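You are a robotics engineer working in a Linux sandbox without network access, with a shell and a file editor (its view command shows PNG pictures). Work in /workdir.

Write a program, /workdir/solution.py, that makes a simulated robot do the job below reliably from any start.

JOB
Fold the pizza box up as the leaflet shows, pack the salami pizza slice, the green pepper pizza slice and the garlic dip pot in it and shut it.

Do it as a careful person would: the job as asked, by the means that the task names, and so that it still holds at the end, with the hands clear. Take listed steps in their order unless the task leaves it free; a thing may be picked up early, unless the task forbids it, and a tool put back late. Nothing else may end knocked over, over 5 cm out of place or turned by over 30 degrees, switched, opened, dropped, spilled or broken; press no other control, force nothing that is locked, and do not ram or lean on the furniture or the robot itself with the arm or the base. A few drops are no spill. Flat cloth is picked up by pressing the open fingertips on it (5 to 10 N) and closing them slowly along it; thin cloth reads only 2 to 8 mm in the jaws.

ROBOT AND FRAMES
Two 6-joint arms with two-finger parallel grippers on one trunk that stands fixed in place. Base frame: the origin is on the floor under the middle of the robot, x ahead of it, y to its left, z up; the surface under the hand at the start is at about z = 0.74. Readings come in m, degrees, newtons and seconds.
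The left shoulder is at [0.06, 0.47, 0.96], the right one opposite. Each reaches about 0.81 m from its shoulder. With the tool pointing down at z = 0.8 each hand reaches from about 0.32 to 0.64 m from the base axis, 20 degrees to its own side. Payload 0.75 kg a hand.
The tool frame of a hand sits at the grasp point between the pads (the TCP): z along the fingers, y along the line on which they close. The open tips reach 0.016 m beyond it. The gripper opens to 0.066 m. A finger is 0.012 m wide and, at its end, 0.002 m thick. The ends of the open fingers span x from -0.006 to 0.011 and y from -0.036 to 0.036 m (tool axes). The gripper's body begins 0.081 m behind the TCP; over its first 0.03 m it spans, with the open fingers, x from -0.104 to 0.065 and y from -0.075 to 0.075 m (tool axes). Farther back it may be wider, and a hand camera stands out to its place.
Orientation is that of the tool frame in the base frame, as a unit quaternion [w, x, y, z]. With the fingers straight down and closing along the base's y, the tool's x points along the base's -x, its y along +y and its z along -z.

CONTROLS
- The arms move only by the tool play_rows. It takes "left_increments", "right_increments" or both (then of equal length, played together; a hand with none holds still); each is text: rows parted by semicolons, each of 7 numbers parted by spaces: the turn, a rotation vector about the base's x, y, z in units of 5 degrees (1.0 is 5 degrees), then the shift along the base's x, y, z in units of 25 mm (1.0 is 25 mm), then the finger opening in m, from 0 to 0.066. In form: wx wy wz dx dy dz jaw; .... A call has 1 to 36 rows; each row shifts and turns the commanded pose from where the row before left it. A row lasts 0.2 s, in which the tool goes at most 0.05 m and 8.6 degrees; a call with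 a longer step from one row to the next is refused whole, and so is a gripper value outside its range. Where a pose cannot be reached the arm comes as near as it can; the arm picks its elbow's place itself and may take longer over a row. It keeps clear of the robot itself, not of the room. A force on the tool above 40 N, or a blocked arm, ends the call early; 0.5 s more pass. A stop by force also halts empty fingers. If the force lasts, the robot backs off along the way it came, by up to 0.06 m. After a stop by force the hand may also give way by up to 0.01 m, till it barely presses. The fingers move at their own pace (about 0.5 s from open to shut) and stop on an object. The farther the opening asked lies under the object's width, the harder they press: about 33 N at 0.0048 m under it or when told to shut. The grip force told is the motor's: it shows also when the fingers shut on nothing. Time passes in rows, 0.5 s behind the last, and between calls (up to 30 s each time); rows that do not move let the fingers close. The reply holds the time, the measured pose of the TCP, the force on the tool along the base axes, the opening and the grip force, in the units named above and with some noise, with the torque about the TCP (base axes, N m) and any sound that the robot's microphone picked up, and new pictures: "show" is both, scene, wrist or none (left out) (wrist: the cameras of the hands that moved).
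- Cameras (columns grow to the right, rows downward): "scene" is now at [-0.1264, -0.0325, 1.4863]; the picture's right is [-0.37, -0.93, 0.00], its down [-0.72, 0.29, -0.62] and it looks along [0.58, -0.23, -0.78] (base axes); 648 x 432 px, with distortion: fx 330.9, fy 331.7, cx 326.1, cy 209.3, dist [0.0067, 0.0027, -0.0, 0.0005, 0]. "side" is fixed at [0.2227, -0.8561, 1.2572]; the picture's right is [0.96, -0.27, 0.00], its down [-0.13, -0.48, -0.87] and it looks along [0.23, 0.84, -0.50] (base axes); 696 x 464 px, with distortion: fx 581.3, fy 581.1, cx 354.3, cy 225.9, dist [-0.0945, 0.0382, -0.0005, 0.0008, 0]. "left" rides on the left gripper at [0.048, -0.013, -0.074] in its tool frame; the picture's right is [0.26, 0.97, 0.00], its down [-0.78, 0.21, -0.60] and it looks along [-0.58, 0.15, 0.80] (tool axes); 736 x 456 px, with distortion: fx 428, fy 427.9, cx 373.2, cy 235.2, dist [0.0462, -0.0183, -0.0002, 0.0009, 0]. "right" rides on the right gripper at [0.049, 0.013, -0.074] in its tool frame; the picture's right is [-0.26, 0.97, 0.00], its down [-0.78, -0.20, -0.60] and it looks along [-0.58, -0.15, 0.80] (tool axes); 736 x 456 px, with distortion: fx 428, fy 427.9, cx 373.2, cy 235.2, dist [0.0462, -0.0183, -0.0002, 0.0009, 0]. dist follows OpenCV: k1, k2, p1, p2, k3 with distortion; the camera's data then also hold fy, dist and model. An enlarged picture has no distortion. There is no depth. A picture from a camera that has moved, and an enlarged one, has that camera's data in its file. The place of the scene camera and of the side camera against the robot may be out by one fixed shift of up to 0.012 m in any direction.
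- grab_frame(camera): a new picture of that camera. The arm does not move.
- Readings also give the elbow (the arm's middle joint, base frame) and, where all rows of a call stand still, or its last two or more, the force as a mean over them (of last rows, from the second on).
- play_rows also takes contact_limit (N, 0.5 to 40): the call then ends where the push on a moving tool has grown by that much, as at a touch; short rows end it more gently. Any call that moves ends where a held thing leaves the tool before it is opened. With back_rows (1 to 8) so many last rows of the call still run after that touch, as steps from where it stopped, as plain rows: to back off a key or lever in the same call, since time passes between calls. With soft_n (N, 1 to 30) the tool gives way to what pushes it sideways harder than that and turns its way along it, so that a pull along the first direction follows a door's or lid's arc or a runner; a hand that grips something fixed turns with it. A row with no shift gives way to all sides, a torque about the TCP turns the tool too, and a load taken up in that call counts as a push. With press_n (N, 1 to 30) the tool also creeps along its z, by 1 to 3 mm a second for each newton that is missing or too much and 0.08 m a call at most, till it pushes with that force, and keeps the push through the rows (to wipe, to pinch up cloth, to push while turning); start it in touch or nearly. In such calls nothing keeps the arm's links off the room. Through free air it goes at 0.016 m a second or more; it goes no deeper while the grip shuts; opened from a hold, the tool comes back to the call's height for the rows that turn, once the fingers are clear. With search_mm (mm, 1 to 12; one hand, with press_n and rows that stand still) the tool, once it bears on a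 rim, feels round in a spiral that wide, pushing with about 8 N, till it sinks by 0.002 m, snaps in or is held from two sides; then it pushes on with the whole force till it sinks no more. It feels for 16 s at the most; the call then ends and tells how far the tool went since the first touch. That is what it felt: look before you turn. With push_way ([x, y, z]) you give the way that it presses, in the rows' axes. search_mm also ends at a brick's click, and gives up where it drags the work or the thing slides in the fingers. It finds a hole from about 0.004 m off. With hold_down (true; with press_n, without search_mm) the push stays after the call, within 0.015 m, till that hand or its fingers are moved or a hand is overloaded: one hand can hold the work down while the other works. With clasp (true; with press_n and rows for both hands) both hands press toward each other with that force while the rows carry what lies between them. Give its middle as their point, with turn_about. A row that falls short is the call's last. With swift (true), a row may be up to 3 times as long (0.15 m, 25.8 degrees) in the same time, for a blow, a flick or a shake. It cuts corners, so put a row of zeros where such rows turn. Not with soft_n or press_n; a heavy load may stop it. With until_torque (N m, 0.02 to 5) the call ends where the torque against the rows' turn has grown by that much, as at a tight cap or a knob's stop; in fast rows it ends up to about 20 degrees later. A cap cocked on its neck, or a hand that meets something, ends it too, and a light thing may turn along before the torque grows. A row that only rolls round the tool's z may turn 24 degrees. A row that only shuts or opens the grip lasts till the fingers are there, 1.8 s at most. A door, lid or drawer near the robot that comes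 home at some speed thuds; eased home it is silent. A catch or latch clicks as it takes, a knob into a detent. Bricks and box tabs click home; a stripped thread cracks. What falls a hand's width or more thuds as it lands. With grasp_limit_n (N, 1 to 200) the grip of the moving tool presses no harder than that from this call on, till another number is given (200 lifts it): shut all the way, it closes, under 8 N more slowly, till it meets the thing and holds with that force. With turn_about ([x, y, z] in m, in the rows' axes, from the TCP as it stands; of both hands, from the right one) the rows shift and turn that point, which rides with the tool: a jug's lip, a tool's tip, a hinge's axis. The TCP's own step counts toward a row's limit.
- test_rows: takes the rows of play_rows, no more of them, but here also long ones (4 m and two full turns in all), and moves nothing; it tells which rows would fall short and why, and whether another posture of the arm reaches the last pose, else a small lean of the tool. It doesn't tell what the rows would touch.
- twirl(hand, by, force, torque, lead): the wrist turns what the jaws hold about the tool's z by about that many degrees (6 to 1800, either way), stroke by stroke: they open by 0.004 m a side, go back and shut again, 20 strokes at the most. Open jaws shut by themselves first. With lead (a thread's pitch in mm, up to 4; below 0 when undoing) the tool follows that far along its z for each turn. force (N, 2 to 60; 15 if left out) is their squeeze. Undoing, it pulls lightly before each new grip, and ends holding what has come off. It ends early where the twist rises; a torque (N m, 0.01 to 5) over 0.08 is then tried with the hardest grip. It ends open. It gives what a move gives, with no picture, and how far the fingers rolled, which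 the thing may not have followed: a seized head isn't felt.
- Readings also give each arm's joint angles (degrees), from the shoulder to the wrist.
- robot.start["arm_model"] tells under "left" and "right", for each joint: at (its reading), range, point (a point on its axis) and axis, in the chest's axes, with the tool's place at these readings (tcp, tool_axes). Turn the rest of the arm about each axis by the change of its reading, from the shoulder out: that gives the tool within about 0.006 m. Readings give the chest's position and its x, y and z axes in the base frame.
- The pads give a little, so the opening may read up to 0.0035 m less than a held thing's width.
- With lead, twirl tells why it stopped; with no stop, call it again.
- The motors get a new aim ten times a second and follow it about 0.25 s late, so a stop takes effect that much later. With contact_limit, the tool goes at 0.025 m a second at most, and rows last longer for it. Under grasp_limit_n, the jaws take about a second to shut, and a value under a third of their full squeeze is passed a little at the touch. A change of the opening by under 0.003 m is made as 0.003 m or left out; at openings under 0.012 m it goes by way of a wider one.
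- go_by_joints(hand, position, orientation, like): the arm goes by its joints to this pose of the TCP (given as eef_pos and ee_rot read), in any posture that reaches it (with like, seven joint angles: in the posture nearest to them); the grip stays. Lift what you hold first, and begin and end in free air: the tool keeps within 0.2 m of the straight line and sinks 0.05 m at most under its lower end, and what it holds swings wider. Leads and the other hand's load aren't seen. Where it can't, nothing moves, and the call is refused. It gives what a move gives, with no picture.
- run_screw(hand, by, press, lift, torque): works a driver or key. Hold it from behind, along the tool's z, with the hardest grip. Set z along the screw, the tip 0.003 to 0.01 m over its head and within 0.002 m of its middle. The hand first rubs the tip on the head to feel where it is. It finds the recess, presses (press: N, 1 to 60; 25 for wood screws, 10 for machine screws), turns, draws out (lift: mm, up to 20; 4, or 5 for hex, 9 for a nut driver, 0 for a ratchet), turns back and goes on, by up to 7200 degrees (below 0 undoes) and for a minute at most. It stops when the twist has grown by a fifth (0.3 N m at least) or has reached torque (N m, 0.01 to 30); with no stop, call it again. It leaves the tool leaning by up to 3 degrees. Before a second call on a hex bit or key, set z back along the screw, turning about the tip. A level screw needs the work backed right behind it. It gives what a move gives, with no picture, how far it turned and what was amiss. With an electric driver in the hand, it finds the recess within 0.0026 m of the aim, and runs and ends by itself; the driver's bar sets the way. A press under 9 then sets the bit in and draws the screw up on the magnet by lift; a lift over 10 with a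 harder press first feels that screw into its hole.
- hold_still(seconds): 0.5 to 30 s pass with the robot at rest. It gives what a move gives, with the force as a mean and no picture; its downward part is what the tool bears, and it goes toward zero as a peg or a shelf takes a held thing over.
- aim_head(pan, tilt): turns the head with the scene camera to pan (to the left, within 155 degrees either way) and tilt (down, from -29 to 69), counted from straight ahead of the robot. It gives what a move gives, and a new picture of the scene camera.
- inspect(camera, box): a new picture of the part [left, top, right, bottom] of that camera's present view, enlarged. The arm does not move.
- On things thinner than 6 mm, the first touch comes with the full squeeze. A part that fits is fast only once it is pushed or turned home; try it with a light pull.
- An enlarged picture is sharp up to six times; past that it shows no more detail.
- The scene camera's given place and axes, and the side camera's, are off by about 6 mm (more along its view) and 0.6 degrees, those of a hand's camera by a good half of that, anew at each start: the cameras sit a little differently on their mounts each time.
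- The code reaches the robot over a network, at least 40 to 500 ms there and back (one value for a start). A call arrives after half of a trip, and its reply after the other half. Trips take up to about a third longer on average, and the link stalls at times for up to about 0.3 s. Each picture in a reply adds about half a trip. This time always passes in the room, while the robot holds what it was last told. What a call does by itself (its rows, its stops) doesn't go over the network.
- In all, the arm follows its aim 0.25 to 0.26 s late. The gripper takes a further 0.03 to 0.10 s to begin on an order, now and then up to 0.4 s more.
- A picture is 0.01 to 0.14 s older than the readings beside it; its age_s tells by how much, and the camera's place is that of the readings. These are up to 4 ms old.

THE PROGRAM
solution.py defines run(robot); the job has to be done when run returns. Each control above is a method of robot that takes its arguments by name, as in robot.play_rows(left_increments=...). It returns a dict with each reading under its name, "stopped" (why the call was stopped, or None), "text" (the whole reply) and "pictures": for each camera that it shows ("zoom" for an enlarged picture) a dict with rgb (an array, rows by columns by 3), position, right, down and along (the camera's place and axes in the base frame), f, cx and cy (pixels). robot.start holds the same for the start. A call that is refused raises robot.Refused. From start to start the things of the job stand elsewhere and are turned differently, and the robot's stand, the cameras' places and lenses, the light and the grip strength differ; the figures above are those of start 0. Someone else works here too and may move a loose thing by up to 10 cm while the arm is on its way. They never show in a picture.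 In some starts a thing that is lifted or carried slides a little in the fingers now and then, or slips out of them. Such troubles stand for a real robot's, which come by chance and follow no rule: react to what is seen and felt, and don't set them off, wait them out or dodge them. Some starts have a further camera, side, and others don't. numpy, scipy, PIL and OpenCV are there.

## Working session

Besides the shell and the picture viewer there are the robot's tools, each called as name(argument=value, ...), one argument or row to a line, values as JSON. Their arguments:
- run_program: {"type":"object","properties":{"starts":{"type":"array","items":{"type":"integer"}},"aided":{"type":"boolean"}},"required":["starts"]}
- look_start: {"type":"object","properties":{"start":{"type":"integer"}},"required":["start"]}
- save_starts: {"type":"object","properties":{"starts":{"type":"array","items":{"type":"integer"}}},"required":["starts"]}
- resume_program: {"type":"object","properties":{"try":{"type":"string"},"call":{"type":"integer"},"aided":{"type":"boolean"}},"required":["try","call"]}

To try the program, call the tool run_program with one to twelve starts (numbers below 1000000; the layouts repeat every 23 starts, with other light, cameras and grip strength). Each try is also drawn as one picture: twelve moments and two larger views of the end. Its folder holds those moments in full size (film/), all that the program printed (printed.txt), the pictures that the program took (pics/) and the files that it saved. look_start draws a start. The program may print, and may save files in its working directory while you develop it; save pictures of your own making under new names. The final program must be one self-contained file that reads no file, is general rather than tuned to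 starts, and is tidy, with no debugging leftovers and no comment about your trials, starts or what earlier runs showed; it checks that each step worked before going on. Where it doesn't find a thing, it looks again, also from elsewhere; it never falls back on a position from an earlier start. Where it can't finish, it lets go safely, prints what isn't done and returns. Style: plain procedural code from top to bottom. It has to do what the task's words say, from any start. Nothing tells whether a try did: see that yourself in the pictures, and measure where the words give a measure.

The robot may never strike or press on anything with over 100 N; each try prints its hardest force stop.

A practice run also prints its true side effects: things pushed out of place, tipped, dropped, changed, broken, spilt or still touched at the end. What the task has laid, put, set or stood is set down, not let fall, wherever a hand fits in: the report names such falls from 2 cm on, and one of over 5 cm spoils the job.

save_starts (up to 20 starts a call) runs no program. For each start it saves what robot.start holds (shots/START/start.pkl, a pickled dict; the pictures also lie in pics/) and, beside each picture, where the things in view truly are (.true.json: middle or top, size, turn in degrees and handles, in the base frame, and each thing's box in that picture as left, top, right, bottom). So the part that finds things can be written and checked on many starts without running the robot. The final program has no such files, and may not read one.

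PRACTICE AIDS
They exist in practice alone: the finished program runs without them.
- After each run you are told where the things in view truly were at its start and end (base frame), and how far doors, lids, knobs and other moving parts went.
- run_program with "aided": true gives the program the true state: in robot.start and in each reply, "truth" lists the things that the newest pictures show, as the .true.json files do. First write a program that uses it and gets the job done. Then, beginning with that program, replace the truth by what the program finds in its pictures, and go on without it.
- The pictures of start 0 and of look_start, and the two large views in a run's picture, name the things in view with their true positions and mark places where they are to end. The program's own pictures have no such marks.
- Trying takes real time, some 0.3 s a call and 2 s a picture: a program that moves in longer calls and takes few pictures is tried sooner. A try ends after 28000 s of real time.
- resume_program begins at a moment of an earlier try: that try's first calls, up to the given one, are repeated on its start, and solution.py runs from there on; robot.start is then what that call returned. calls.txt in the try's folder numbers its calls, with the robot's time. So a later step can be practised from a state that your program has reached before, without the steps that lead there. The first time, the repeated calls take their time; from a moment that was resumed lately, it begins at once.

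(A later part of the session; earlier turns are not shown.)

```bash
cd /workdir/dev; cat hooks.py; cat t3.py; cat main.py; cat build.py
```

```text
# ------------------------------------------------------------ development hooks
import pickle, base64, zlib
np.set_printoptions(precision=1,suppress=True,linewidth=200)
D=dict(n=0,T={},log=[],tag='')
TN={'far side':'left side','near side':'right side','far front ear':'left front ear','near front ear':'right front ear','far back ear':'left back ear','near back ear':'right back ear','far wing':'left lid wing','near wing':'right lid wing','flap':'lid flap'}
def note(*a):
    with open('log.txt','a') as f: print(D['n'],*a,file=f)
def control(name,**kw):
    r=getattr(S['robot'],name)(**kw); D['n']+=1
    if 'left_eef_pos' in r: S['reply']=r
    if 'truth' in r: D['T'].update({t['name'].replace('pizza box ',''):t for t in r['truth']})
    d={k:v for k,v in r.items() if k not in('pictures','arm_model')}
    d['pictures']={c:{k:v for k,v in p.items() if k!='rgb'} for c,p in r.get('pictures',{}).items()}
    for c,p in r.get('pictures',{}).items(): cv2.imwrite('p%03d_%s.jpg'%(D['n'],c),p['rgb'][:,:,::-1],[1,96])
    d.update(n=D['n'],name=name,kw=kw,state=state() if r.get('pictures') else None,aim={h:ARM[h]['aim'] for h in HANDS},sent={h:ARM[h]['sent'] for h in HANDS},T=dict(D['T']))
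    D['log'].append(d)
    if r.get('stopped'): note('STOP',r['stopped'][:150])
    for l in r['text'].split('\n'):
        if any(w in l for w in('sound','heard','short','click','thud','reach','itself')): note('>>',l[:200])
    if 'out of reach' in r['text'] or r.get('stopped'):
        D['bad']=D.get('bad',0)+1
        if D['bad']>2: raise Trouble('abort')
    return r
def state():
    s={k:v for k,v in S.items() if k!='robot' and not k.startswith('_')}
    s['reply']={k:v for k,v in S['reply'].items() if k not in('pictures','truth','text','arm_model')}
    return pickle.dumps((s,ARM,D['n'],D['T']))
def mark(name):
    open('mark_%s.pkl'%name,'wb').write(state()); note('MARK',name)
def true_folds():
    return {p:D['T'].get(TN.get(p,p),{}).get('now',0) for p in PANELS if p!='floor'}
def true_box():
    t=D['T']['pizza box'];c=np.array(t['centre'])*1000;c[2]=0
    return frame(c,turn(Z,t['yaw']-180))
def aided_look():
    if 'dry' in D: return
    control('grab_frame',camera='scene');S['box']=true_box();S['folds']=true_folds()
def st(tag,hand,T=None,parts=()):
    if 'dry' in D: return
    T=S['box'] if T is None else T;a=ARM[hand]['aim'];Q=T[:3,:3].T;t=D['T']['pizza box'];f=true_folds();b=np.linalg.inv(S['box'])@true_box()
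    note(tag,hand[0],where(hand,a['tip'],T),'rot',Q@turn_of(pose(hand)[1]@a['R'].T),'F',np.round(Q@S['reply'][hand+'_ft_force']).astype(int),'gap %.1f'%gap(hand),'box %.0f %.0f %.0f'%(b[0,3],b[1,3],turn_of(b[:3,:3])[2]),'tilt %d'%t['tilt'] if t['tilt'] else '',*[f[p] for p in parts])
def peek(cam='scene',size=420,P=(0,0,30)):
    if 'dry' in D: return
    c=S['cams'][cam];d=(apply(S['box'],P)+Z*TABLE)/1000-c['position'];z=d@c['along'];u=c['f']*(d@c['right'])/z+c['cx'];v=c['f']*(d@c['down'])/z+c['cy'];s=c['f']*size/1000/z
    return control('inspect',camera=cam,box=[max(0,int(u-s*.75)),max(0,int(v-s/2)),min(int(2*c['cx'])-16,int(u+s*.75)),min(int(2*c['cy'])-16,int(v+s/2))])
def run(robot):
    if RESUME:
        s,a,D['n'],D['T']=pickle.loads(zlib.decompress(base64.b64decode(RESUME)));S.update(s);ARM.update(a);S['robot']=robot
    else:
        wake(robot);S['cams']={k:{a:b for a,b in p.items() if a!='rgb'} for k,p in robot.start['pictures'].items()}
        D['T'].update({t['name'].replace('pizza box ',''):t for t in robot.start.get('truth',[])})
    try: main()
    except Trouble as e: note('TROUBLE',e)
    finally:
        note('END',{k:v for k,v in true_folds().items() if abs(v)>1})
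        pickle.dump(D['log'],open('log.pkl','wb'))
def set_offsets():
    if 'dry' in D: return
    for h,o in(('left',[0.78,-0.08,0.5,-2.61,-1.04,3.45]),('right',[-0.99,-0.01,-0.7,1.95,2.1,-2.27])):
        ARM[h]['offset']=np.array(o);sent=ARM[h]['sent'];take_stock(h);ARM[h]['sent']=sent
look=aided_look
def other_hand(hand): return HANDS[hand=='left']
def reaching(hand,point,least=10):
    """Tool axes that lean in the arm's own plane, as far as the reach asks for."""
    out=(point-S['chest']-np.array(ARM[hand]['model']['point'][1])*1000)*[1,1,0]
    lean=np.degrees(np.arcsin(np.clip((np.linalg.norm(out)-540)/216,sin(least),0.75)))
    return tool(unit(out)*sin(lean)-Z*cos(lean),np.cross(Z,out))
def parked(hand):
    p=np.array([300,430*ARM[hand]['side'],190.])
    return way(WORLD,p,reaching(hand,p,0),OPEN)
def on_card(hand,spot,height,force=(0,0,0),T=None,jaw=OPEN):
    T=S['box'] if T is None else T
    s=ARM[hand]['side']
    return way(T,[*spot,height],tool(-Z*cos(30)-s*Y*sin(30),s*X),jaw,(6,0,16),force)
def shifted(w,by,**changes): return dict(w,point=w['point']+by,**changes)
def risen(hand,height=110):
    w=ARM[hand]['aim'];return shifted(w,Z*max(0,height-w['point'][2]),force=np.zeros(3))
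def clear(*hands):
    move({h:[risen(h)] for h in hands},rest=0)
    move({h:swing(h,parked(h)) for h in hands})
def hold(hand,spot,press):
    travel(hand,on_card(hand,spot,110),on_card(hand,spot,12));settle(hand,within=3)
    go(hand,on_card(hand,spot,CARD),on_card(hand,spot,CARD,-press*Z),step=4)
def let_go(*hands):
    move({h:[dict(ARM[h]['aim'],force=np.zeros(3)),shifted(ARM[h]['aim'],12*Z,force=np.zeros(3))] for h in hands},step=6,rest=0)
    clear(*hands)
def slide_to(x,y,spots={'left':(0,30),'right':(0,-237)}):
    D['tag']='slide'
    goal=frame([x,y,0])
    move({h:swing(h,on_card(h,spots[h],110)) for h in HANDS},rest=0)
    move({h:[on_card(h,spots[h],12)] for h in HANDS});settle(*HANDS,within=3)
    move({h:[on_card(h,spots[h],CARD),on_card(h,spots[h],CARD,-9*Z)] for h in HANDS},step=5)
    drag={h:4*unit(apply(goal,[*spots[h],0])-apply(S['box'],[*spots[h],0]))-9*Z for h in HANDS}
    move({h:[on_card(h,spots[h],CARD,drag[h],goal),on_card(h,spots[h],CARD,drag[h],goal),on_card(h,spots[h],CARD,-9*Z,goal)] for h in HANDS},step=6,rest=2)
    for h in HANDS: st('slid',h,goal)
    for h in HANDS: ARM[h]['aim']=shifted(ARM[h]['aim'],-miss(h)*[1,1,0])
    S['box']=goal;let_go(*HANDS)
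def scoop(lean,cant,side):
    """Tool axes in a crease's frame: the jaws close across the crease."""
    up=X*sin(lean)+Z*cos(lean)
    return tool(-up*cos(cant)-Y*sin(cant),side*(X*cos(lean)-Z*sin(lean)))
def radial(a): return X*cos(a)+Z*sin(a)
def holding(hand,spot,press,against=np.zeros(3)):
    """The holder's waypoint; it meets most of the level push of the other hand."""
    return on_card(hand,spot,CARD,-press*Z-0.8*(S['box'][:3,:3].T@against)*[1,1,0])
def work(hand,ways,spot,press=22,**options):
    other=other_hand(hand)
    return move({hand:ways,other:[holding(other,spot,press,w['force']) for w in ways]},**options)
def prise(name,hand,spot,C,edge,top,cant,side,push,need):
    """Pushes a fingertip against a flat panel's cut edge and carries the edge up by friction."""
    ps=[name]
    R=turn(Z,-6*np.sign(cant))@scoop(10,cant,side);tip=fingertip(side)-X*6*np.sign(R[2,0])*(cant!=0)
    aim=np.clip(0.4*unapply(C,apply(S['box'],[*spot,0]))[1]/140,-0.2,0.2)
    def at(point,F): return way(C,point,R,OPEN,tip,F)
    start=edge(0)+5*X
    travel(hand,at(start+110*Z,0*Z),at(start+10*Z,0*Z));settle(hand)
    go(hand,at(start,-4*Z),step=4);st('down',hand,C,ps)
    work(hand,[at(edge(0),-push*(X-aim*Y)-3*Z)],spot,step=2);st('edge',hand,C,ps)
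    ok=True
    for arc in np.array_split(np.arange(0,top+1,1.5),4):
        ws=[]
        for a in arc:
            out=unit(edge(a)+Z*CARD/2);ws.append(at(edge(a),-push*(out-aim*Y)+need*min(1,(a+3)/15)*np.cross(out,Y)))
        work(hand,ws,spot,step=5);st('lift %d'%arc[-1],hand,C,ps)
        if np.linalg.norm(where(hand,tip,C)[[0,2]])<np.linalg.norm(edge(arc[-1]))-12: raise Trouble('slip')
    control('hold_still',seconds=1)
    work(hand,[at(edge(top*0.7),-4*unit(edge(top*0.7))),at(edge(top*0.5)+7*X,0*Z),at(edge(0)+3*X+6*Z,0*Z)],spot,step=4);st('off',hand,C,ps)
def fold_flap(name,hand,spot,length,lift_at,sweep_at,cant,side,top,push=14,need=7):
    D['tag']=name;ps=[name]
    other=other_hand(hand)
    hold(other,spot,22)
    prise(name,hand,spot,crease(name)@frame([0,lift_at,0]),lambda a:radial(a)*length-radial(a+90)*CARD/2,39,cant,side,push,need)
    C=crease(name)@frame([0,sweep_at,0]);R=scoop(10,cant,side)
    def under(a,F=0,off=0):
        p=radial(a)*length-radial(min(a,80) if a>80 else 80)*0
        p=radial(a)*length-radial(80)*13 if a<80 else radial(a)*(length-13)
        jaw=np.interp(a,[30,70],[OPEN,30])
        return way(C,p-radial(a+90)*(CARD/2+off),R,jaw,fingertip(side,jaw),F*radial(a+90))
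    go(hand,way(C,[length+4,0,4],R,OPEN,fingertip(side)))
    for arc in np.array_split(np.arange(21,top+1,3.),3):
        work(hand,[under(a,need*min(1.2,(a-20)/15)) for a in arc],spot,step=8);st('sweep %d'%arc[-1],hand,C,ps)
    work(hand,[under(top,12)],spot);control('hold_still',seconds=4);st('held',hand,C,ps)
    work(hand,[under(a,0,min(5,(top-a)/8)) for a in np.linspace(top-5,80,10)],spot,step=10);st('back',hand,C,ps)
    if 'dry' in D: S['folds'][name]=86
    clear(hand);let_go(other);st('end',hand,C,ps)
def push_ear(name,hand,over):
    D['tag']=name
    C=crease(name);up=np.sign(C[2,1])*Y
    R=C[:3,:3].T@on_card(hand,(0,0),0)['R']
    def at(a,height=3,off=0,F=0):
        n=radial(a+90)
        return way(C,radial(a)*36-n*(6+CARD/2+off)+up*height,R,0,MID_TIP,F*n)
    travel(hand,at(-15,85,8),at(-15,3,8));settle(hand,within=2)
    go(hand,*[at(a,F=2) for a in np.linspace(0,over,16)],step=8,rest=15,show='scene');st('pushed',hand,C,[name,PANELS[name][0]])
    go(hand,*[at(a,off=3) for a in np.linspace(over-15,85,5)],at(85,85,5),step=12);st('free',hand,C,[name,PANELS[name][0]])
    if 'dry' in D: S['folds'][name]=90
def chain(a,top,inner,r=48):
    """A point on the inner wall's outer face, in the front crease's frame."""
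    return 48.9*radial(a)+6.7*radial(a+top)+r*radial(a+top+inner)-radial(a+top+inner+90)*CARD/2
def roll_front():
    D['tag']='front';hand='left';spot=(0,-35);ps=['front wall','wall top','inner wall','far front ear','near front ear','far side','near side']
    C=crease('front wall')
    hold('right',spot,20)
    prise('front wall',hand,spot,C,lambda a:chain(a,min(a,15)/2,min(a,15)/2),33,0,1,9,3.5)
    def pusher(point,jaw,F,lean=45): return way(C,point,scoop(lean,0,1),jaw,fingertip(-1,jaw),F)
    go(hand,shifted(ARM[hand]['aim'],30*C[:3,0]+15*Z),pusher([125,0,20],0,0*Z),pusher([104,0,4],0,0*Z));st('under',hand,C,ps)
    ws=[]
    for a in np.arange(10,91,4):
        e=np.interp(a,[10,25],[0,7]);b=a+2*e
        p=chain(a,e,e)-15*radial(67) if b<67 else chain(a,e,e,33)
        ws.append(pusher(p,np.interp(a,[40,80],[0,56]),4*min(1,(a-10)/15)*radial(b+90)))
    work(hand,ws,spot,step=10,show='both');st('up',hand,C,ps);mark('x')
    for rolls in np.array_split(np.arange(20,181,5),8):
        ws=[]
        for r in rolls:
            top=min(90,r*0.6);p=chain(90,top,r-top,33);b=90+r
            lean=np.interp(r,[90,170],[45,0]);jaw=np.clip((1.5-p[0])/cos(lean),9,56) if r>85 else 56
            ws.append(pusher(p,jaw,np.interp(r,[20,35,100,140],[5,10,10,0])*(radial(b+90)+0.3*radial(b))-np.interp(r,[100,140],[0,8])*X,lean))
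        work(hand,ws,spot,step=6,show='both');st('roll %d'%r,hand,C,ps)
    def clamp(jaw,F): return way(C,[-3.3,0,16],scoop(0,0,1),jaw,MID_TIP,F)
    work(hand,[clamp(0,-8*X-3*Z)],spot,rest=5,show='both');st('clamp',hand,C,ps)
    work(hand,[clamp(0,0*X),clamp(30,0*X)],spot,rest=3,show='both');st('open',hand,C,ps)
    if 'dry' in D: S['folds'].update({'front wall':90,'wall top':90,'inner wall':90})
    clear(hand);let_go('right')
STEPS=[]
def step(f): STEPS.append(f);return f
@step
def begin():
    set_offsets()
    r=control('aim_head',pan=5,tilt=55)
    if 'dry' not in D: S['cams']['scene']={a:b for a,b in r['pictures']['scene'].items() if a!='rgb'}
    look()
@step
def near():
    fold_flap('near side','right',(12,20),49.1,35,60,25,1,146);look()
@step
def far():
    slide_to(380,115);look()
    fold_flap('far side','left',(-12,-35),49.1,20,45,20,-1,146);look();peek()
@step
def ears():
    hold('right',(0,-70),12)
    for n in('far front ear','near front ear'): push_ear(n,'left',158)
    clear('left');let_go('right');look()
    hold('left',(0,70),12)
    for n in('far back ear','near back ear'): push_ear(n,'right',158)
    clear('right');let_go('left');look();peek()
@step
def front():
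    roll_front();look();peek()
def main():
    names=[f.__name__ for f in STEPS]
    for f in STEPS[names.index(FROM) if FROM else 0:]:
        mark(f.__name__);f()
    mark('end')
import sys,base64,zlib,pickle,glob
# build.py "parts" [run mark]
src=''.join(open('/workdir/dev/'+f+'.py').read()+'\n' for f in sys.argv[1].split())
res=''
if len(sys.argv)>2:
    d=glob.glob('/workdir/runs/%s*'%sys.argv[2])[0];b=open(d+'/mark_%s.pkl'%sys.argv[3],'rb').read()
    res=base64.b64encode(zlib.compress(b)).decode();print('resume',d.split('/')[-1],'call',pickle.loads(b)[2])
open('/workdir/solution.py','w').write(src+'RESUME=%r\nFROM=%r\n'%(res,sys.argv[3] if res else None))
```

```bash
cd /workdir/dev; cat dry.py; cat plan.py; cat ../last.sh; cat ../mont.py; ls ../runs
```

```text
# dry run of solution.py's main with ideal arms: reach, joint limits, clearances
import sys,os,pickle,numpy as np
from scipy.spatial import cKDTree
os.makedirs('/tmp/dry',exist_ok=True);os.chdir('/tmp/dry')
g={};exec(open('/workdir/solution.py').read(),g);globals().update({k:v for k,v in g.items() if not k.startswith('__')})
st0=pickle.load(open('/workdir/shots/15/start.pkl','rb'))
def boxpts(x,y,z,d=8):
    a=[np.linspace(lo,hi,max(2,int((hi-lo)/d)+1)) for lo,hi in(x,y,z)];P=np.array(np.meshgrid(*a)).reshape(3,-1).T
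    return P[np.any([(P[:,i]==a[i][0])|(P[:,i]==a[i][-1]) for i in range(3)],0)]
BODY=np.vstack([boxpts((-30,30),(-75,75),(-105,-81)),boxpts((-110,-30),(-25,25),(-135,-81)),boxpts((40,65),(-20,20),(-90,-64)),boxpts((-30,30),(-30,30),(-230,-105),12)])
def fingers(j):
    o=[]
    for z in np.arange(16,-81,-4):
        t=min(1,(16-z)/48);w=6+16*t;th=2+19*t
        for s in(1,-1):
            for x in np.linspace(-w,w,5)+1: o+=[(x,s*(j/2+(16-z)*0.035),z),(x,s*(j/2+th),z)]
    return np.array(o)
def cloud(h,q,j):
    p,R,_=kinematics(h,q);m=ARM[h]['model'];w=p-R[:,2]*200
    Q=turn(unit(m['axis'][0]),q[0]-m['at'][0]);sh=np.array(m['point'][1])*1000
    e=S['chest']+sh+Q@turn(unit(m['axis'][1]),q[1]-m['at'][1])@(np.array(m['point'][3])*1000-sh)
    return BODY@R.T+p,fingers(j)@R.T+p,np.linspace(e,w,20)
def paneld(P):
    best=(999,'')
    for n,(_,_,_,o) in PANELS.items():
        L=unapply(panel_frame(n,S['box'],S['folds']),P);o=np.array(o);lo=np.r_[o.min(0),0];hi=np.r_[o.max(0),3]
        best=min(best,(np.linalg.norm(np.maximum(0,np.maximum(lo-L,L-hi)),axis=1).min(),n))
    return best
REC={}
def row_for(h,w):
    q=solve_joints(h,tcp_of(w),w['R'],ARM[h]['q']);ARM[h]['q']=q;ARM[h]['aim']=w;REC.setdefault(h,[]).append((q,w));return ''
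CUR={}
def control(name,**kw):
    if name!='play_rows': return dict(stopped=None,pictures={})
    n=max(map(len,REC.values()));hh=999;out={h:dict(lim=999,reach=0,tab=999,pan=(999,''),fin=(999,''),x=0,jump=0) for h in REC}
    for k in range(n):
        for h in REC:
            q,w=REC[h][k];CUR[h]=cloud(h,q,w['jaw']);o=out[h];rg=np.array(ARM[h]['model']['range'])[JOINTS]
            o['lim']=min(o['lim'],np.min(np.r_[q-rg[:,0],rg[:,1]-q]));o['reach']=max(o['reach'],np.linalg.norm(tcp_of(w)-w['R'][:,2]*200-S['chest']-[60,470*ARM[h]['side'],0]))
            B=CUR[h][0];o['tab']=min(o['tab'],B[:,2].min(),(B[B[:,0]<195,2]-90).min(initial=999));o['pan']=min(o['pan'],paneld(B));o['x']=max(o['x'],(B[:,0]-0.4*B[:,2]).max())
            if k: o['jump']=max(o['jump'],np.abs(q-REC[h][k-1][0]).max())
        if len(CUR)==2:
            a,b=[np.vstack(CUR[h][:2]) for h in HANDS];ta,tb=cKDTree(a),cKDTree(b)
            hh=min(hh,ta.query(b)[0].min(),ta.query(CUR['right'][2])[0].min()-30,tb.query(CUR['left'][2])[0].min()-30)
    f=sys._getframe(1)
    while f.f_code.co_name in('move','go','settle','travel'): f=f.f_back
    s=''
    for h,o in out.items():
        bad=[('lim %d'%o['lim'])*int(o['lim']<12),('reach %d'%o['reach'])*int(o['reach']>585),('tab %d'%o['tab'])*int(o['tab']<20),('pan %d %s'%o['pan'])*int(o['pan'][0]<15),('x %d'%o['x'])*int(o['x']>595),('jump %d'%o['jump'])*int(o['jump']>20)]
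        if any(bad) or VERB: s+=' | %s %s %s'%(h[0],' '.join(b for b in bad if b),np.round(ARM[h]['q']).astype(int))
        p,R,_=kinematics(h,ARM[h]['q']);x=Rotation.from_matrix(R).as_quat();r=S['reply'];q7=np.zeros(7);q7[JOINTS]=ARM[h]['q']
        r.update({h+'_eef_pos':(p+Z*TABLE)/1000,h+'_ee_rot':[x[3],*x[:3]],h+'_joint angles':q7,h+'_finger_gap':max(0,ARM[h]['aim']['jaw'])/1000})
    if (s or hh<15) and D.setdefault("np",[]).append(1) is None and len(D["np"])<25: print(D['tag'],f.f_code.co_name,f.f_lineno-OFF,'hh %d'%hh,s)
    REC.clear();return dict(stopped=None,pictures={})
OFF=open('/workdir/solution.py').read().split('def set_offsets')[0].count('\n');VERB='-v' in sys.argv
g.update(row_for=row_for,control=control,note=lambda *a:None,mark=lambda n:None,FROM=None);D['dry']=1
class Rb: start=st0
wake(Rb);S['box']=frame([431,124,0],turn(Z,-2));S['folds']={p:0 for p in PANELS}
g['main']()
import sys
src=open('/workdir/dev/dry.py').read().split('def control')[0]
exec(src)
class Rb: start=st0
wake(Rb)
BODY=np.vstack([boxpts((-30,30),(-75,75),(-105,-81),12),boxpts((-110,-30),(-25,25),(-135,-81),12),boxpts((40,65),(-20,20),(-90,-64),12),boxpts((-30,30),(-30,30),(-230,-105),20)])
FC={}
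def cl(h,w):
    q=solve_joints(h,tcp_of(w),w['R'],[45,30,80,0,50,0]);q[5]=(q[5]+180)%360-180
    p,R,_=kinematics(h,q);m=ARM[h]['model'];wr=p-R[:,2]*200
    Q=turn(unit(m['axis'][0]),q[0]-m['at'][0]);sh=np.array(m['point'][1])*1000
    e=S['chest']+sh+Q@turn(unit(m['axis'][1]),q[1]-m['at'][1])@(np.array(m['point'][3])*1000-sh)
    if w['jaw'] not in FC: FC[w['jaw']]=fingers(w['jaw'])[::7]
    B=BODY@R.T+p;F=FC[w['jaw']]@R.T+p
    marg=min((62-q[1])*3+20,(160-abs(q[5]))+20,(abs(q[4])-12)*3+20,B[:,2].min()-5,620-(B[:,0]-.4*B[:,2]).max(),(B[B[:,0]<195,2]-90).min(initial=99),40-100*np.linalg.norm(p-tcp_of(w)))
    return dict(B=B,A=np.vstack([B,F]),arm=np.linspace(e,wr,10),marg=marg,q=q)
def dist(a,b):
    if 't' not in a: a['t']=cKDTree(a['A'])
    return min(a['t'].query(b['A'])[0].min(),a['t'].query(b['arm'])[0].min()-30,np.linalg.norm(b['A'][::3,None]-a['arm'],axis=2).min()-30)
def leaning(az,lean,roll): return turn(Z,az)@turn(Y,-lean)@turn(Z,roll)@tool(-Z,Y)
def best(name,hand,ws,spots,top=4,jaw=0):
    o=HANDS[hand=='left'];L=[cl(hand,w) for w in ws];lm=min(min(c['marg'],paneld(c['B'])[0]+5) for c in L)
    res=[];s=ARM[o]['side']
    for spot in spots:
      for az in(-180,-135,-90,-60,-30,0,45):
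        for lean in(10,20,30,40):
          for roll in range(-135,181,45):
            key=(o,spot,az,lean,roll,tuple(S['box'][:2,3]))
            if key not in HC: c=cl(o,way(S['box'],[*spot,3],leaning(az*s,lean,roll*s),jaw));c['marg']=min(c['marg'],paneld(c['B'])[0]+5) if c['marg']>15 else 0;HC[key]=c
            c=HC[key]
            if c['marg']<20: continue
            res.append((int(min(dist(a,c) for a in L)),int(c['marg']),spot,az*s,lean,roll*s,np.round(c['q']).astype(int).tolist()))
    res.sort(key=lambda r:-min(r[0],r[1]*2));print(name,'lifter margin %d'%lm,np.round(L[0]['q']).astype(int))
    for r in res[:top]: print('    ',r)
HC={}
def lifts(name,length,along,cant,side,lean=10,top=70):
    C=crease(name)@frame([0,along,0]);R=scoop(lean,cant,side)
    return [way(C,(X*cos(a)+Z*sin(a))*r,R,OPEN,fingertip(side)) for a,r in((0,length),(top,length-8))]
if __name__=='__main__':
    S['folds']={p:0 for p in PANELS};S['box']=frame([425,115,0])
    for cant,side in((10,1),(20,1),(20,-1)): best('near %d %d'%(cant,side),'right',lifts('near side',49,10,cant,side),[(0,0)])
    S['folds']['near side']=90;S['box']=frame([370,115,0])
    for cant,side in((10,-1),(20,-1),(20,1)): best('far %d %d'%(cant,side),'left',lifts('far side',49,10,cant,side),[(0,0)])
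ls -d /workdir/runs/* | sort | tail -1
import sys,cv2,numpy as np
def mont(files,out,cols=3,w=648):
    ims=[]
    for f in files:
        im=cv2.imread(f) if isinstance(f,str) else f
        h=int(w*2/3)
        s=min(w/im.shape[1],h/im.shape[0])
        r=cv2.resize(im,None,fx=s,fy=s,interpolation=cv2.INTER_AREA if s<1 else cv2.INTER_CUBIC)
        c=np.zeros((h,w,3),np.uint8); c[:r.shape[0],:r.shape[1]]=r[:h,:w]
        if isinstance(f,str): cv2.putText(c,'/'.join(f.split('/')[-3:]),(3,14),0,0.45,(0,255,255),1)
        ims.append(c)
    while len(ims)%cols: ims.append(np.zeros_like(ims[0]))
    cv2.imwrite(out,np.vstack([np.hstack(ims[i:i+cols]) for i in range(0,len(ims),cols)]))
if __name__=='__main__':
    mont(sys.argv[4:],sys.argv[1],int(sys.argv[2]),int(sys.argv[3]))
003_start0
004_start15
005_start15
006_start15
007_start15
008_start15
009_start15
010_start15
011_start15
012_start15
013_start15
014_start15
```

View /workdir/start0/pics/000_scene.png

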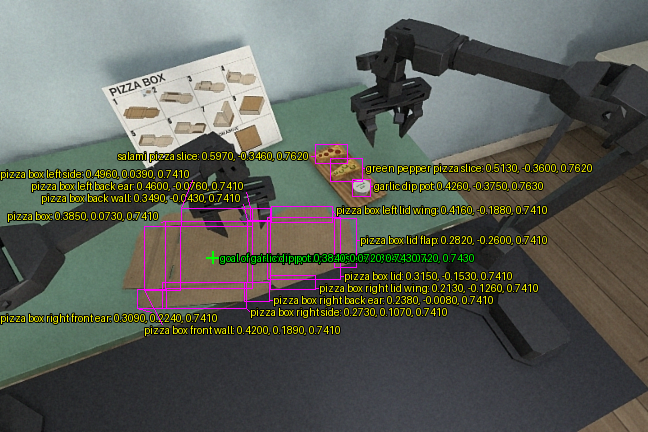

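View /workdir/start0/pics/000_side.png

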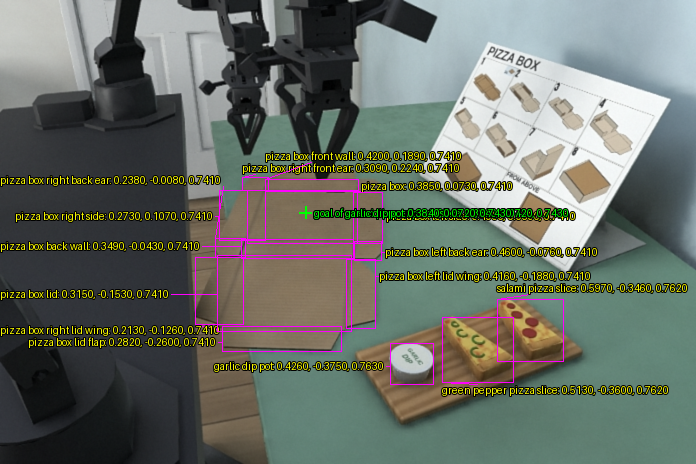

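```bash
cd /workdir/dev; sed -i 's/hand=.left.;spot=(0,-35);ps/hand="left";spot=(0,-75);ps/; s/slide_to(380,115)/slide_to(388,115)/' t3.py; python3 build.py "core hooks t3 main"; python3 dry.py | cut -c1-200 | head -40
```

```text
far back ear push_ear 97 hh 118  | r lim 10 [ 38  59  51  29  53 -66]
far back ear push_ear 98 hh 47  | r lim 8 [ 46  61  46  26  53 -56]
far back ear push_ear 99 hh 48  | r lim 10 [ 43  45  63  27  54 -59]
front work 52 hh 123  | l tab 19 [ 16  24 122  71  46 -42]
```

run_program(
  starts=[15],
  aided=true,
)

```text
start 15: the program ran to its end; ended at 27 s after 11 calls; force stops 0; side effects: pizza box is still touched; picture: runs/015_start15/film.png
truly, at the start (base frame, m): pizza box middle [0.431, 0.124, 0.741], turned 178.0 degrees; salami pizza slice middle [0.611, -0.359, 0.762], turned 92.0 degrees; pizza box inside top [0.431, 0.122, 0.743], turned 178.0 degrees; green pepper pizza slice middle [0.526, -0.368, 0.762], turned 101.0 degrees; garlic dip pot middle [0.439, -0.378, 0.763], turned -83.0 degrees; pizza board middle [0.526, -0.368, 0.746], turned -83.0 degrees; pizza box right back ear middle [0.311, 0.007, 0.741], turned to 0.0 degrees (shut 90.0, open 0.0); pizza box right side middle [0.315, 0.127, 0.741], turned to 0.0 degrees (shut 90.0, open 0.0); pizza box back wall middle [0.427, 0.003, 0.741], turned to -0.0 degrees (shut 90.0, open 0.0); pizza box lid flap middle [0.421, -0.225, 0.741], turned to 0.0 degrees (shut 90.0, open 0.0); pizza box right lid wing middle [0.318, -0.114, 0.741], turned to 0.0 degrees (shut 90.0, open 0.0); pizza box lid middle [0.424, -0.113, 0.741], turned to 0.0 degrees (shut 90.0, open 0.0); pizza box right front ear middle [0.319, 0.25, 0.741], turned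 to -0.0 degrees (shut 90.0, open 0.0); pizza box left back ear middle [0.543, 0.0, 0.741], turned to 0.0 degrees (shut 90.0, open 0.0); pizza box left side middle [0.547, 0.12, 0.741], turned to 0.0 degrees (shut 90.0, open 0.0); pizza box front wall middle [0.435, 0.245, 0.741], turned to -0.0 degrees (shut 90.0, open 0.0)
truly, at the end (base frame, m): pizza box middle [0.431, 0.124, 0.741], turned 178.0 degrees; salami pizza slice middle [0.611, -0.359, 0.762], turned 92.0 degrees; pizza box inside top [0.431, 0.122, 0.743], turned 178.0 degrees; green pepper pizza slice middle [0.526, -0.368, 0.762], turned 101.0 degrees; garlic dip pot middle [0.439, -0.378, 0.763], turned -83.0 degrees; pizza box back wall middle [0.428, 0.002, 0.741], turned to 0.0 degrees (shut 90.0, open 0.0); pizza box right side middle [0.315, 0.127, 0.741], turned to -0.0 degrees (shut 90.0, open 0.0); pizza box right back ear middle [0.312, 0.006, 0.742], turned to 0.0 degrees (shut 90.0, open 0.0); pizza box front wall middle [0.435, 0.245, 0.742], turned to 0.0 degrees (shut 90.0, open 0.0); pizza box left side middle [0.548, 0.12, 0.742], turned to 0.0 degrees (shut 90.0, open 0.0); pizza box wall top middle [0.436, 0.273, 0.742], turned to 0.0 degrees (shut 90.0, open 0.0); pizza box left front ear middle [0.551, 0.243, 0.742], turned to 0.0 degrees (shut 90.0, open 0.0); pizza box inner wall middle [0.436, 0.3, 0.742], turned to -0.0 degrees (shut 90.0, open 0.0); pizza box right front ear middle [0.319, 0.249, 0.742], turned to 0.0 degrees (shut 90.0, open 0.0); pizza box left back ear middle [0.544, 0.0, 0.742], turned to 0.0 degrees (shut 90.0, open 0.0); pizza box lid middle [0.425, -0.114, 0.742], turned to -0.0 degrees (shut 90.0, open 0.0)
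truly, parts that move: pizza box right back ear turns from 90 (shut) to 0 (open) degrees: 0 at the start, 0 to 0 on the way, 0 at the end; pizza box right side turns from 90 (shut) to 0 (open) degrees: 0 at the start, 0 to 0 on the way, -0 at the end; pizza box back wall turns from 90 (shut) to 0 (open) degrees: -0 at the start, -0 to -0 on the way, 0 at the end; pizza box lid flap turns from 90 (shut) to 0 (open) degrees: 0 at the start, 0 to 0 on the way, 0 at the end; pizza box right lid wing turns from 90 (shut) to 0 (open) degrees: 0 at the start, 0 to 0 on the way, 0 at the end; pizza box lid turns from 90 (shut) to 0 (open) degrees: 0 at the start, 0 to 0 on the way, -0 at the end; pizza box right front ear turns from 90 (shut) to 0 (open) degrees: -0 at the start, -0 to -0 on the way, 0 at the end; pizza box left back ear turns from 90 (shut) to 0 (open) degrees: 0 at the start, 0 to 0 on the way, 0 at the end
```

```bash
cd /workdir; d=$(sh last.sh); cat $d/log.txt | cut -c1-200; cat $d/calls.txt | cut -c1-150; ls $d
```

```text
0 MARK begin
2 MARK near
9 down r [53.   0.7 -1.3] rot [ 0.   0.1 -0.1] F [3 7 8] gap 66.0 box 0 0 -0  0.0
10 edge r [46.9 -0.5 -0.7] rot [0.3 0.7 0.5] F [17  5  5] gap 66.0 box 0 0 -0  0.0
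11 lift 9 r [-18.6  18.1  19.3] rot [-1.3  2.8 -4.5] F [-4 -6 -6] gap 66.0 box 0 0 -0  -0.0
11 TROUBLE slip
11 END {}
1 1.4 s aim_head
2 2.0 s grab_frame
3 7.6 s play_rows
4 10.5 s play_rows
5 16.2 s play_rows
6 17.7 s play_rows
7 19.2 s play_rows
8 20.7 s play_rows
9 22.3 s play_rows
10 24.2 s play_rows
11 26.9 s play_rows
calls.txt
film
film.png
log.pkl
log.txt
mark_begin.pkl
mark_near.pkl
p001_scene.jpg
p002_scene.jpg
pics
printed.txt
solution.py
```

View /workdir/runs/015_start15/film.png

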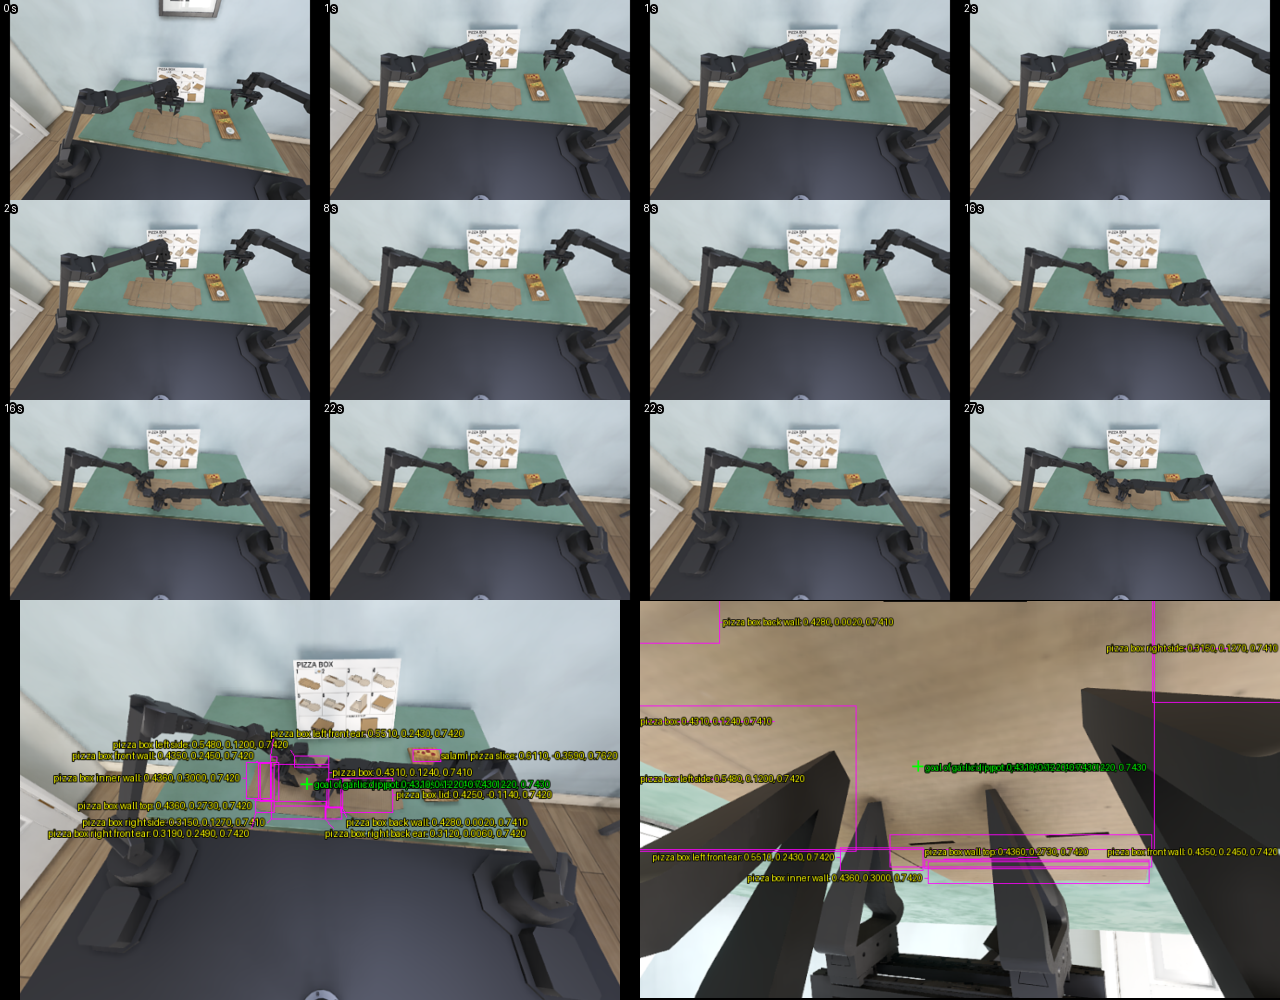

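```bash
cd /workdir/dev; sed -i 's/R=turn(Z,-6\*np.sign(cant))/R=turn(Z,6*np.sign(cant))/' t3.py; python3 build.py "core hooks t3 main"; python3 dry.py | cut -c1-200 | head -40
```

```text
far back ear push_ear 97 hh 118  | r lim 10 [ 38  59  51  29  53 -66]
far back ear push_ear 98 hh 47  | r lim 8 [ 46  61  46  26  53 -56]
far back ear push_ear 99 hh 48  | r lim 10 [ 43  45  63  27  54 -59]
front work 52 hh 123  | l tab 19 [ 16  24 122  71  46 -42]
```

run_program(
  starts=[15],
  aided=true,
)

```text
start 15: the program ran to its end; ended at 365 s after 126 calls; force stops 0; side effects: pizza box back is still touched; pizza box inner is still touched; picture: runs/016_start15/film.png
truly, at the start (base frame, m): pizza box middle [0.431, 0.124, 0.741], turned 178.0 degrees; salami pizza slice middle [0.611, -0.359, 0.762], turned 92.0 degrees; pizza box inside top [0.431, 0.122, 0.743], turned 178.0 degrees; green pepper pizza slice middle [0.526, -0.368, 0.762], turned 101.0 degrees; garlic dip pot middle [0.439, -0.378, 0.763], turned -83.0 degrees; pizza board middle [0.526, -0.368, 0.746], turned -83.0 degrees; pizza box right back ear middle [0.311, 0.007, 0.741], turned to 0.0 degrees (shut 90.0, open 0.0); pizza box right side middle [0.315, 0.127, 0.741], turned to 0.0 degrees (shut 90.0, open 0.0); pizza box back wall middle [0.427, 0.003, 0.741], turned to -0.0 degrees (shut 90.0, open 0.0); pizza box lid flap middle [0.421, -0.225, 0.741], turned to 0.0 degrees (shut 90.0, open 0.0); pizza box right lid wing middle [0.318, -0.114, 0.741], turned to 0.0 degrees (shut 90.0, open 0.0); pizza box lid middle [0.424, -0.113, 0.741], turned to 0.0 degrees (shut 90.0, open 0.0); pizza box right front ear middle [0.319, 0.25, 0.741], turned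 to -0.0 degrees (shut 90.0, open 0.0); pizza box left back ear middle [0.543, 0.0, 0.741], turned to 0.0 degrees (shut 90.0, open 0.0); pizza box left side middle [0.547, 0.12, 0.741], turned to 0.0 degrees (shut 90.0, open 0.0); pizza box front wall middle [0.435, 0.245, 0.741], turned to -0.0 degrees (shut 90.0, open 0.0)
truly, at the end (base frame, m): pizza box middle [0.413, 0.272, 0.786], turned 171.0 degrees; salami pizza slice middle [0.611, -0.359, 0.762], turned 92.0 degrees; pizza box inside top [0.413, 0.27, 0.787], turned 171.0 degrees; green pepper pizza slice middle [0.526, -0.368, 0.762], turned 101.0 degrees; garlic dip pot middle [0.439, -0.378, 0.763], turned -83.0 degrees; pizza box back wall middle [0.396, 0.158, 0.748], turned to 2.7 degrees (shut 90.0, open 0.0); pizza box wall top middle [0.435, 0.411, 0.835], turned to 3.6 degrees (shut 90.0, open 0.0); pizza box right back ear middle [0.29, 0.171, 0.77], turned to -26.0 degrees (shut 90.0, open 0.0); pizza box inner wall middle [0.437, 0.427, 0.857], turned to 35.6 degrees (shut 90.0, open 0.0); pizza box front wall middle [0.431, 0.385, 0.825], turned to 1.1 degrees (shut 90.0, open 0.0); pizza box lid middle [0.378, 0.044, 0.742], turned to 16.0 degrees (shut 90.0, open 0.0); pizza box right lid wing middle [0.273, 0.057, 0.742], turned to 0.7 degrees (shut 90.0, open 0.0); pizza box right front ear middle [0.338, 0.393, 0.848], turned to 3.1 degrees (shut 90.0, open 0.0); pizza box left back ear middle [0.493, 0.137, 0.769], turned to 0.3 degrees (shut 90.0, open 0.0); pizza box left front ear middle [0.527, 0.364, 0.848], turned to 3.3 degrees (shut 90.0, open 0.0); pizza box right side middle [0.318, 0.279, 0.809], turned to 82.3 degrees (shut 90.0, open 0.0)
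truly, parts that move: pizza box right back ear turns from 90 (shut) to 0 (open) degrees: 0 at the start, -53.2 to 0 on the way, -26 at the end; pizza box right side turns from 90 (shut) to 0 (open) degrees: 0 at the start, 0 to 153.2 on the way, 82.3 at the end; pizza box back wall turns from 90 (shut) to 0 (open) degrees: -0 at the start, -3.1 to 3.3 on the way, 2.7 at the end; pizza box lid flap turns from 90 (shut) to 0 (open) degrees: 0 at the start, 0 to 0.3 on the way, 0.3 at the end; pizza box right lid wing turns from 90 (shut) to 0 (open) degrees: 0 at the start, 0 to 0.7 on the way, 0.7 at the end; pizza box lid turns from 90 (shut) to 0 (open) degrees: 0 at the start, 0 to 25.9 on the way, 16 at the end; pizza box right front ear turns from 90 (shut) to 0 (open) degrees: -0 at the start, -53.3 to 14.3 on the way, 3.1 at the end; pizza box left back ear turns from 90 (shut) to 0 (open) degrees: 0 at the start, -13.9 to 0.3 on the way, 0.3 at the end
```

```bash
cd /workdir; d=$(sh last.sh); cat $d/log.txt | cut -c1-170 | head -90
```

```text
0 MARK begin
2 MARK near
9 down r [53.9  1.6 -1.4] rot [ 0.3 -0.   0.4] F [ 3 10 10] gap 66.0 box 0 0 -0  0.0
10 edge r [47.4  2.6 -0.6] rot [0.5 0.7 0.9] F [21 17 10] gap 66.0 box 0 0 -0  -0.0
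11 lift 9 r [47.3  2.4  1.2] rot [0.7 0.4 0.3] F [12 -2 -9] gap 66.0 box 0 0 -0  2.1
12 lift 19 r [46.3  2.7  9.1] rot [0.9 0.5 0.5] F [14 -2 -8] gap 66.0 box 1 0 -0  11.7
13 lift 30 r [44.6  3.2 15.2] rot [1.1 0.7 1.1] F [15  3 -7] gap 66.0 box 1 -1 -0  19.0
14 lift 39 r [43.1  3.3 19.3] rot [1.3 0.8 1.3] F [15 -2 -6] gap 66.0 box 1 -1 1  23.8
16 off r [51.   0.7  4.7] rot [ 0.2  0.1 -0.2] F [ 6 11  4] gap 66.0 box 1 -1 1  8.8
18 sweep 60 r [30.1 -2.  31.2] rot [0.2 0.2 0.8] F [10  5 -4] gap 40.6 box 4 1 1  42.3
19 sweep 102 r [-18.7   2.1  41. ] rot [-0.9  1.2 -0.6] F [10  6  5] gap 31.0 box 4 1 1  110.1
20 sweep 144 r [-37.    4.3  26.2] rot [ 0.3  0.6 -0.2] F [10 13 15] gap 31.0 box 4 1 2  144.4
22 held r [-40.    4.3  21.4] rot [-0.2  0.7 -0.2] F [ 7  4 11] gap 30.7 box 4 1 2  153.2
23 back r [11.8  1.7 31.9] rot [ 0.3 -0.2 -0.4] F [ -7 -12  -4] gap 30.4 box 4 1 2  89.2
28 end r [ 19.7 498.9 195.2] rot [ 0.1  1.2 -0. ] F [-4 -2  0] gap 65.7 box 4 1 2  89.2
29 MARK far
33 slid l [ 1.6 33.7  5.3] rot [ 0.2 -0.2  0. ] F [ 6 -1  4] gap 66.0 box -34 -8 -1 
33 slid r [   3.3 -239.7    5.7] rot [ 0.4 -0.6 -0.1] F [4 2 4] gap 65.7 box -34 -8 -1 
43 down l [54.4  0.6 -2.1] rot [ 0.3 -0.2 -0.2] F [-3  2  8] gap 65.4 box -0 2 0  0.0
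44 edge l [48.5 -0.4 -1.4] rot [-0.4  0.3  0.2] F [27 -4 -1] gap 66.0 box 1 2 1  0.0
45 lift 9 l [48.  -0.1  5.9] rot [-0.4  0.5  0.7] F [26 -3 -6] gap 66.0 box 1 2 1  8.8
46 lift 19 l [46.4 -0.  13.2] rot [-0.5  0.5  0.6] F [26 -2 -6] gap 66.0 box 1 2 1  17.8
47 lift 30 l [42.8  0.1 22.3] rot [-0.5  0.7  0.7] F [25 -3 -3] gap 66.0 box 1 2 1  29.2
48 lift 39 l [38.1  0.  29.6] rot [-0.4  0.8  0.7] F [25 -2  0] gap 66.0 box 1 2 1  39.7
50 off l [52.4 -0.1  5.2] rot [ 0.1 -0.3  0.1] F [ 2 -1  4] gap 66.0 box 1 2 1  19.0
52 sweep 60 l [25.9  0.9 34.1] rot [-0.5 -0.5  0.5] F [18 -3 -3] gap 39.7 box 1 2 1  58.3
53 sweep 102 l [-8.8 -0.9 36.6] rot [-0.   0.3 -0.3] F [14 -3  1] gap 31.3 box 1 2 1  105.7
54 sweep 144 l [-26.2  -1.4  26.8] rot [-0.1 -0.5 -0.2] F [14 -4  4] gap 31.6 box 1 2 1  137.3
56 held l [-28.4  -1.2  25.2] rot [-0.1 -0.7 -0.7] F [ 9 -1  5] gap 32.2 box 1 2 1  141.2
57 back l [13.5 -0.4 35.3] rot [-0.1 -0.3  0.1] F [-13   5   3] gap 30.7 box 1 2 1  82.8
62 end l [-194.7  266.5  197.7] rot [-0.1 -0.8 -0.1] F [ 5 -2  0] gap 66.0 box 1 2 1  82.8
64 MARK ears
69 pushed l [-28.5  -8.   13.8] rot [-0.9 -1.   0.5] F [ 5 -3  7] gap 0.0 box 0 1 0  2.5 114.4
70 free l [ 11.8 -85.7  35.6] rot [-0.3  0.3  0.4] F [0 6 1] gap 0.0 box -1 2 0  3.2 82.8
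73 pushed l [-15.4  -2.3  26. ] rot [1.  2.5 0.7] F [ 9 -7  7] gap 0.0 box 19 -15 -1 tilt 2 8.2 111.9
74 free l [10.1 74.1 24.4] rot [ 1.2 -2.2  0.3] F [ -8 -24   3] gap 0.0 box 8 13 -6 tilt 20 14.3 107.5
87 >> right hand out of reach, approached as far as the arm can: row 1 (row 1: joint 2 at its end (1 is at the shoulder); short by 0.006 m and 1.0 degrees)
88 pushed r [111.  -20.   83.1] rot [ 2.7 -2.8 -0.3] F [13 -1  9] gap 0.0 box -0 0 -0  0.2 70.2
89 free r [127.2  45.1  93.1] rot [ 1.7 -1.3  0.2] F [ 3 -5  0] gap 0.0 box -0 0 -0  0.2 70.2
94 pushed r [ 56.    7.1 -22.6] rot [ 0.   0.6 -1.1] F [16 -3 -4] gap 0.0 box -0 0 -0  -25.0 89.3
95 free r [ 74.5 -59.7  10.2] rot [-0.   0.7 -2.1] F [-4  5  2] gap 0.0 box -0 0 -0  -25.0 89.3
102 MARK front
107 >> right hand out of reach, approached as far as the arm can: row 4 (row 4: joint 2 at its end (1 is at the shoulder); short by 0.012 m and 1.0 degrees)
111 down l [107.    3.5  -2.9] rot [ 0.5  0.3 -0.6] F [1 0 6] gap 65.4 box 0 -1 -0 tilt 1 0.4
112 edge l [103.4   2.5  -2.7] rot [0.1 0.4 0.7] F [12 -5 -1] gap 66.0 box 1 -1 -0 tilt 1 0.4
113 lift 7 l [102.3   1.   20.7] rot [-0.1  0.4  0.8] F [11  1 -6] gap 66.0 box 1 -2 -1 tilt 3 0.4
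114 lift 16 l [99.5 -1.4 44.6] rot [-0.7  0.1  1. ] F [14  0 -4] gap 66.0 box 2 -4 -1 tilt 8 0.4
115 lift 25 l [96.  -4.3 60.8] rot [-1.4  0.1  1.3] F [16  0 -3] gap 66.0 box 3 -5 -2 tilt 10 2.1
116 lift 33 l [74.3 -4.4 70. ] rot [-0.9  0.6 -0.1] F [ 9 -3 -3] gap 66.0 box 4 -4 -2 tilt 6 -1.4
118 off l [105.4   0.8   5.8] rot [-0.1  0.3 -0.5] F [-1  1  4] gap 65.7 box 4 -4 -2 tilt 1 0.7
119 under l [104.7  -0.1   4.1] rot [-0.  -0.1 -0.1] F [ 1 -2  3] gap 0.0 box 4 -4 -2 tilt 1 0.7 2.3 24.6 3.3 3.4 70.2 89.3
120 up l [ 3.7 -3.  93.2] rot [-0.7 -0.3  1.6] F [15 -6  1] gap 54.9 box 6 -21 -2 tilt 29 1.4 3.5 28.0 3.3 3.4 70.2 89.3
120 MARK x
121 roll 40 l [-5.2 -9.  86.8] rot [-1.2  0.3  3.6] F [20 -7 11] gap 53.9 box 6 -32 -4 tilt 27 1.2 4.5 30.0 3.3 3.4 70.2 89.3
122 roll 60 l [ -5.8 -11.   75.5] rot [-1.2 -0.3  4.3] F [25 -8 12] gap 53.6 box 7 -36 -4 tilt 25 0.9 5.9 32.9 3.3 3.4 70.2 82.3
123 roll 80 l [ -4.1 -10.6  61.3] rot [-1.  -1.3  4.7] F [24 -8 11] gap 53.3 box 6 -38 -4 tilt 22 0.5 7.0 36.3 3.3 3.4 70.2 82.3
124 roll 100 l [  3.8 -11.7  51. ] rot [-1.9 -2.   5.4] F [ 26 -10   5] gap 53.3 box 6 -39 -4 tilt 20 -0.4 9.3 43.2 3.3 3.3 70.2 82.5
125 roll 120 l [  8.3 -19.8  48.8] rot [-3.2 -1.1  6.7] F [ 27 -11  10] gap 42.5 box 11 -45 -6 tilt 20 -1.7 6.7 62.4 3.3 3.2 70.2 82.5
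126 STOP stopped in row 4 (left hand): the arm was blocked (hand on something outside); the commanded pose is now the measured one
126 TROUBLE abort
126 END {'wall top': 3.7, 'inner wall': 35.7, 'back wall': 2.7, 'lid': 16.5, 'far side': 70.2, 'near side': 82.3, 'far front ear': 3.3, 'near front ear': 3.1, 'near back 
```

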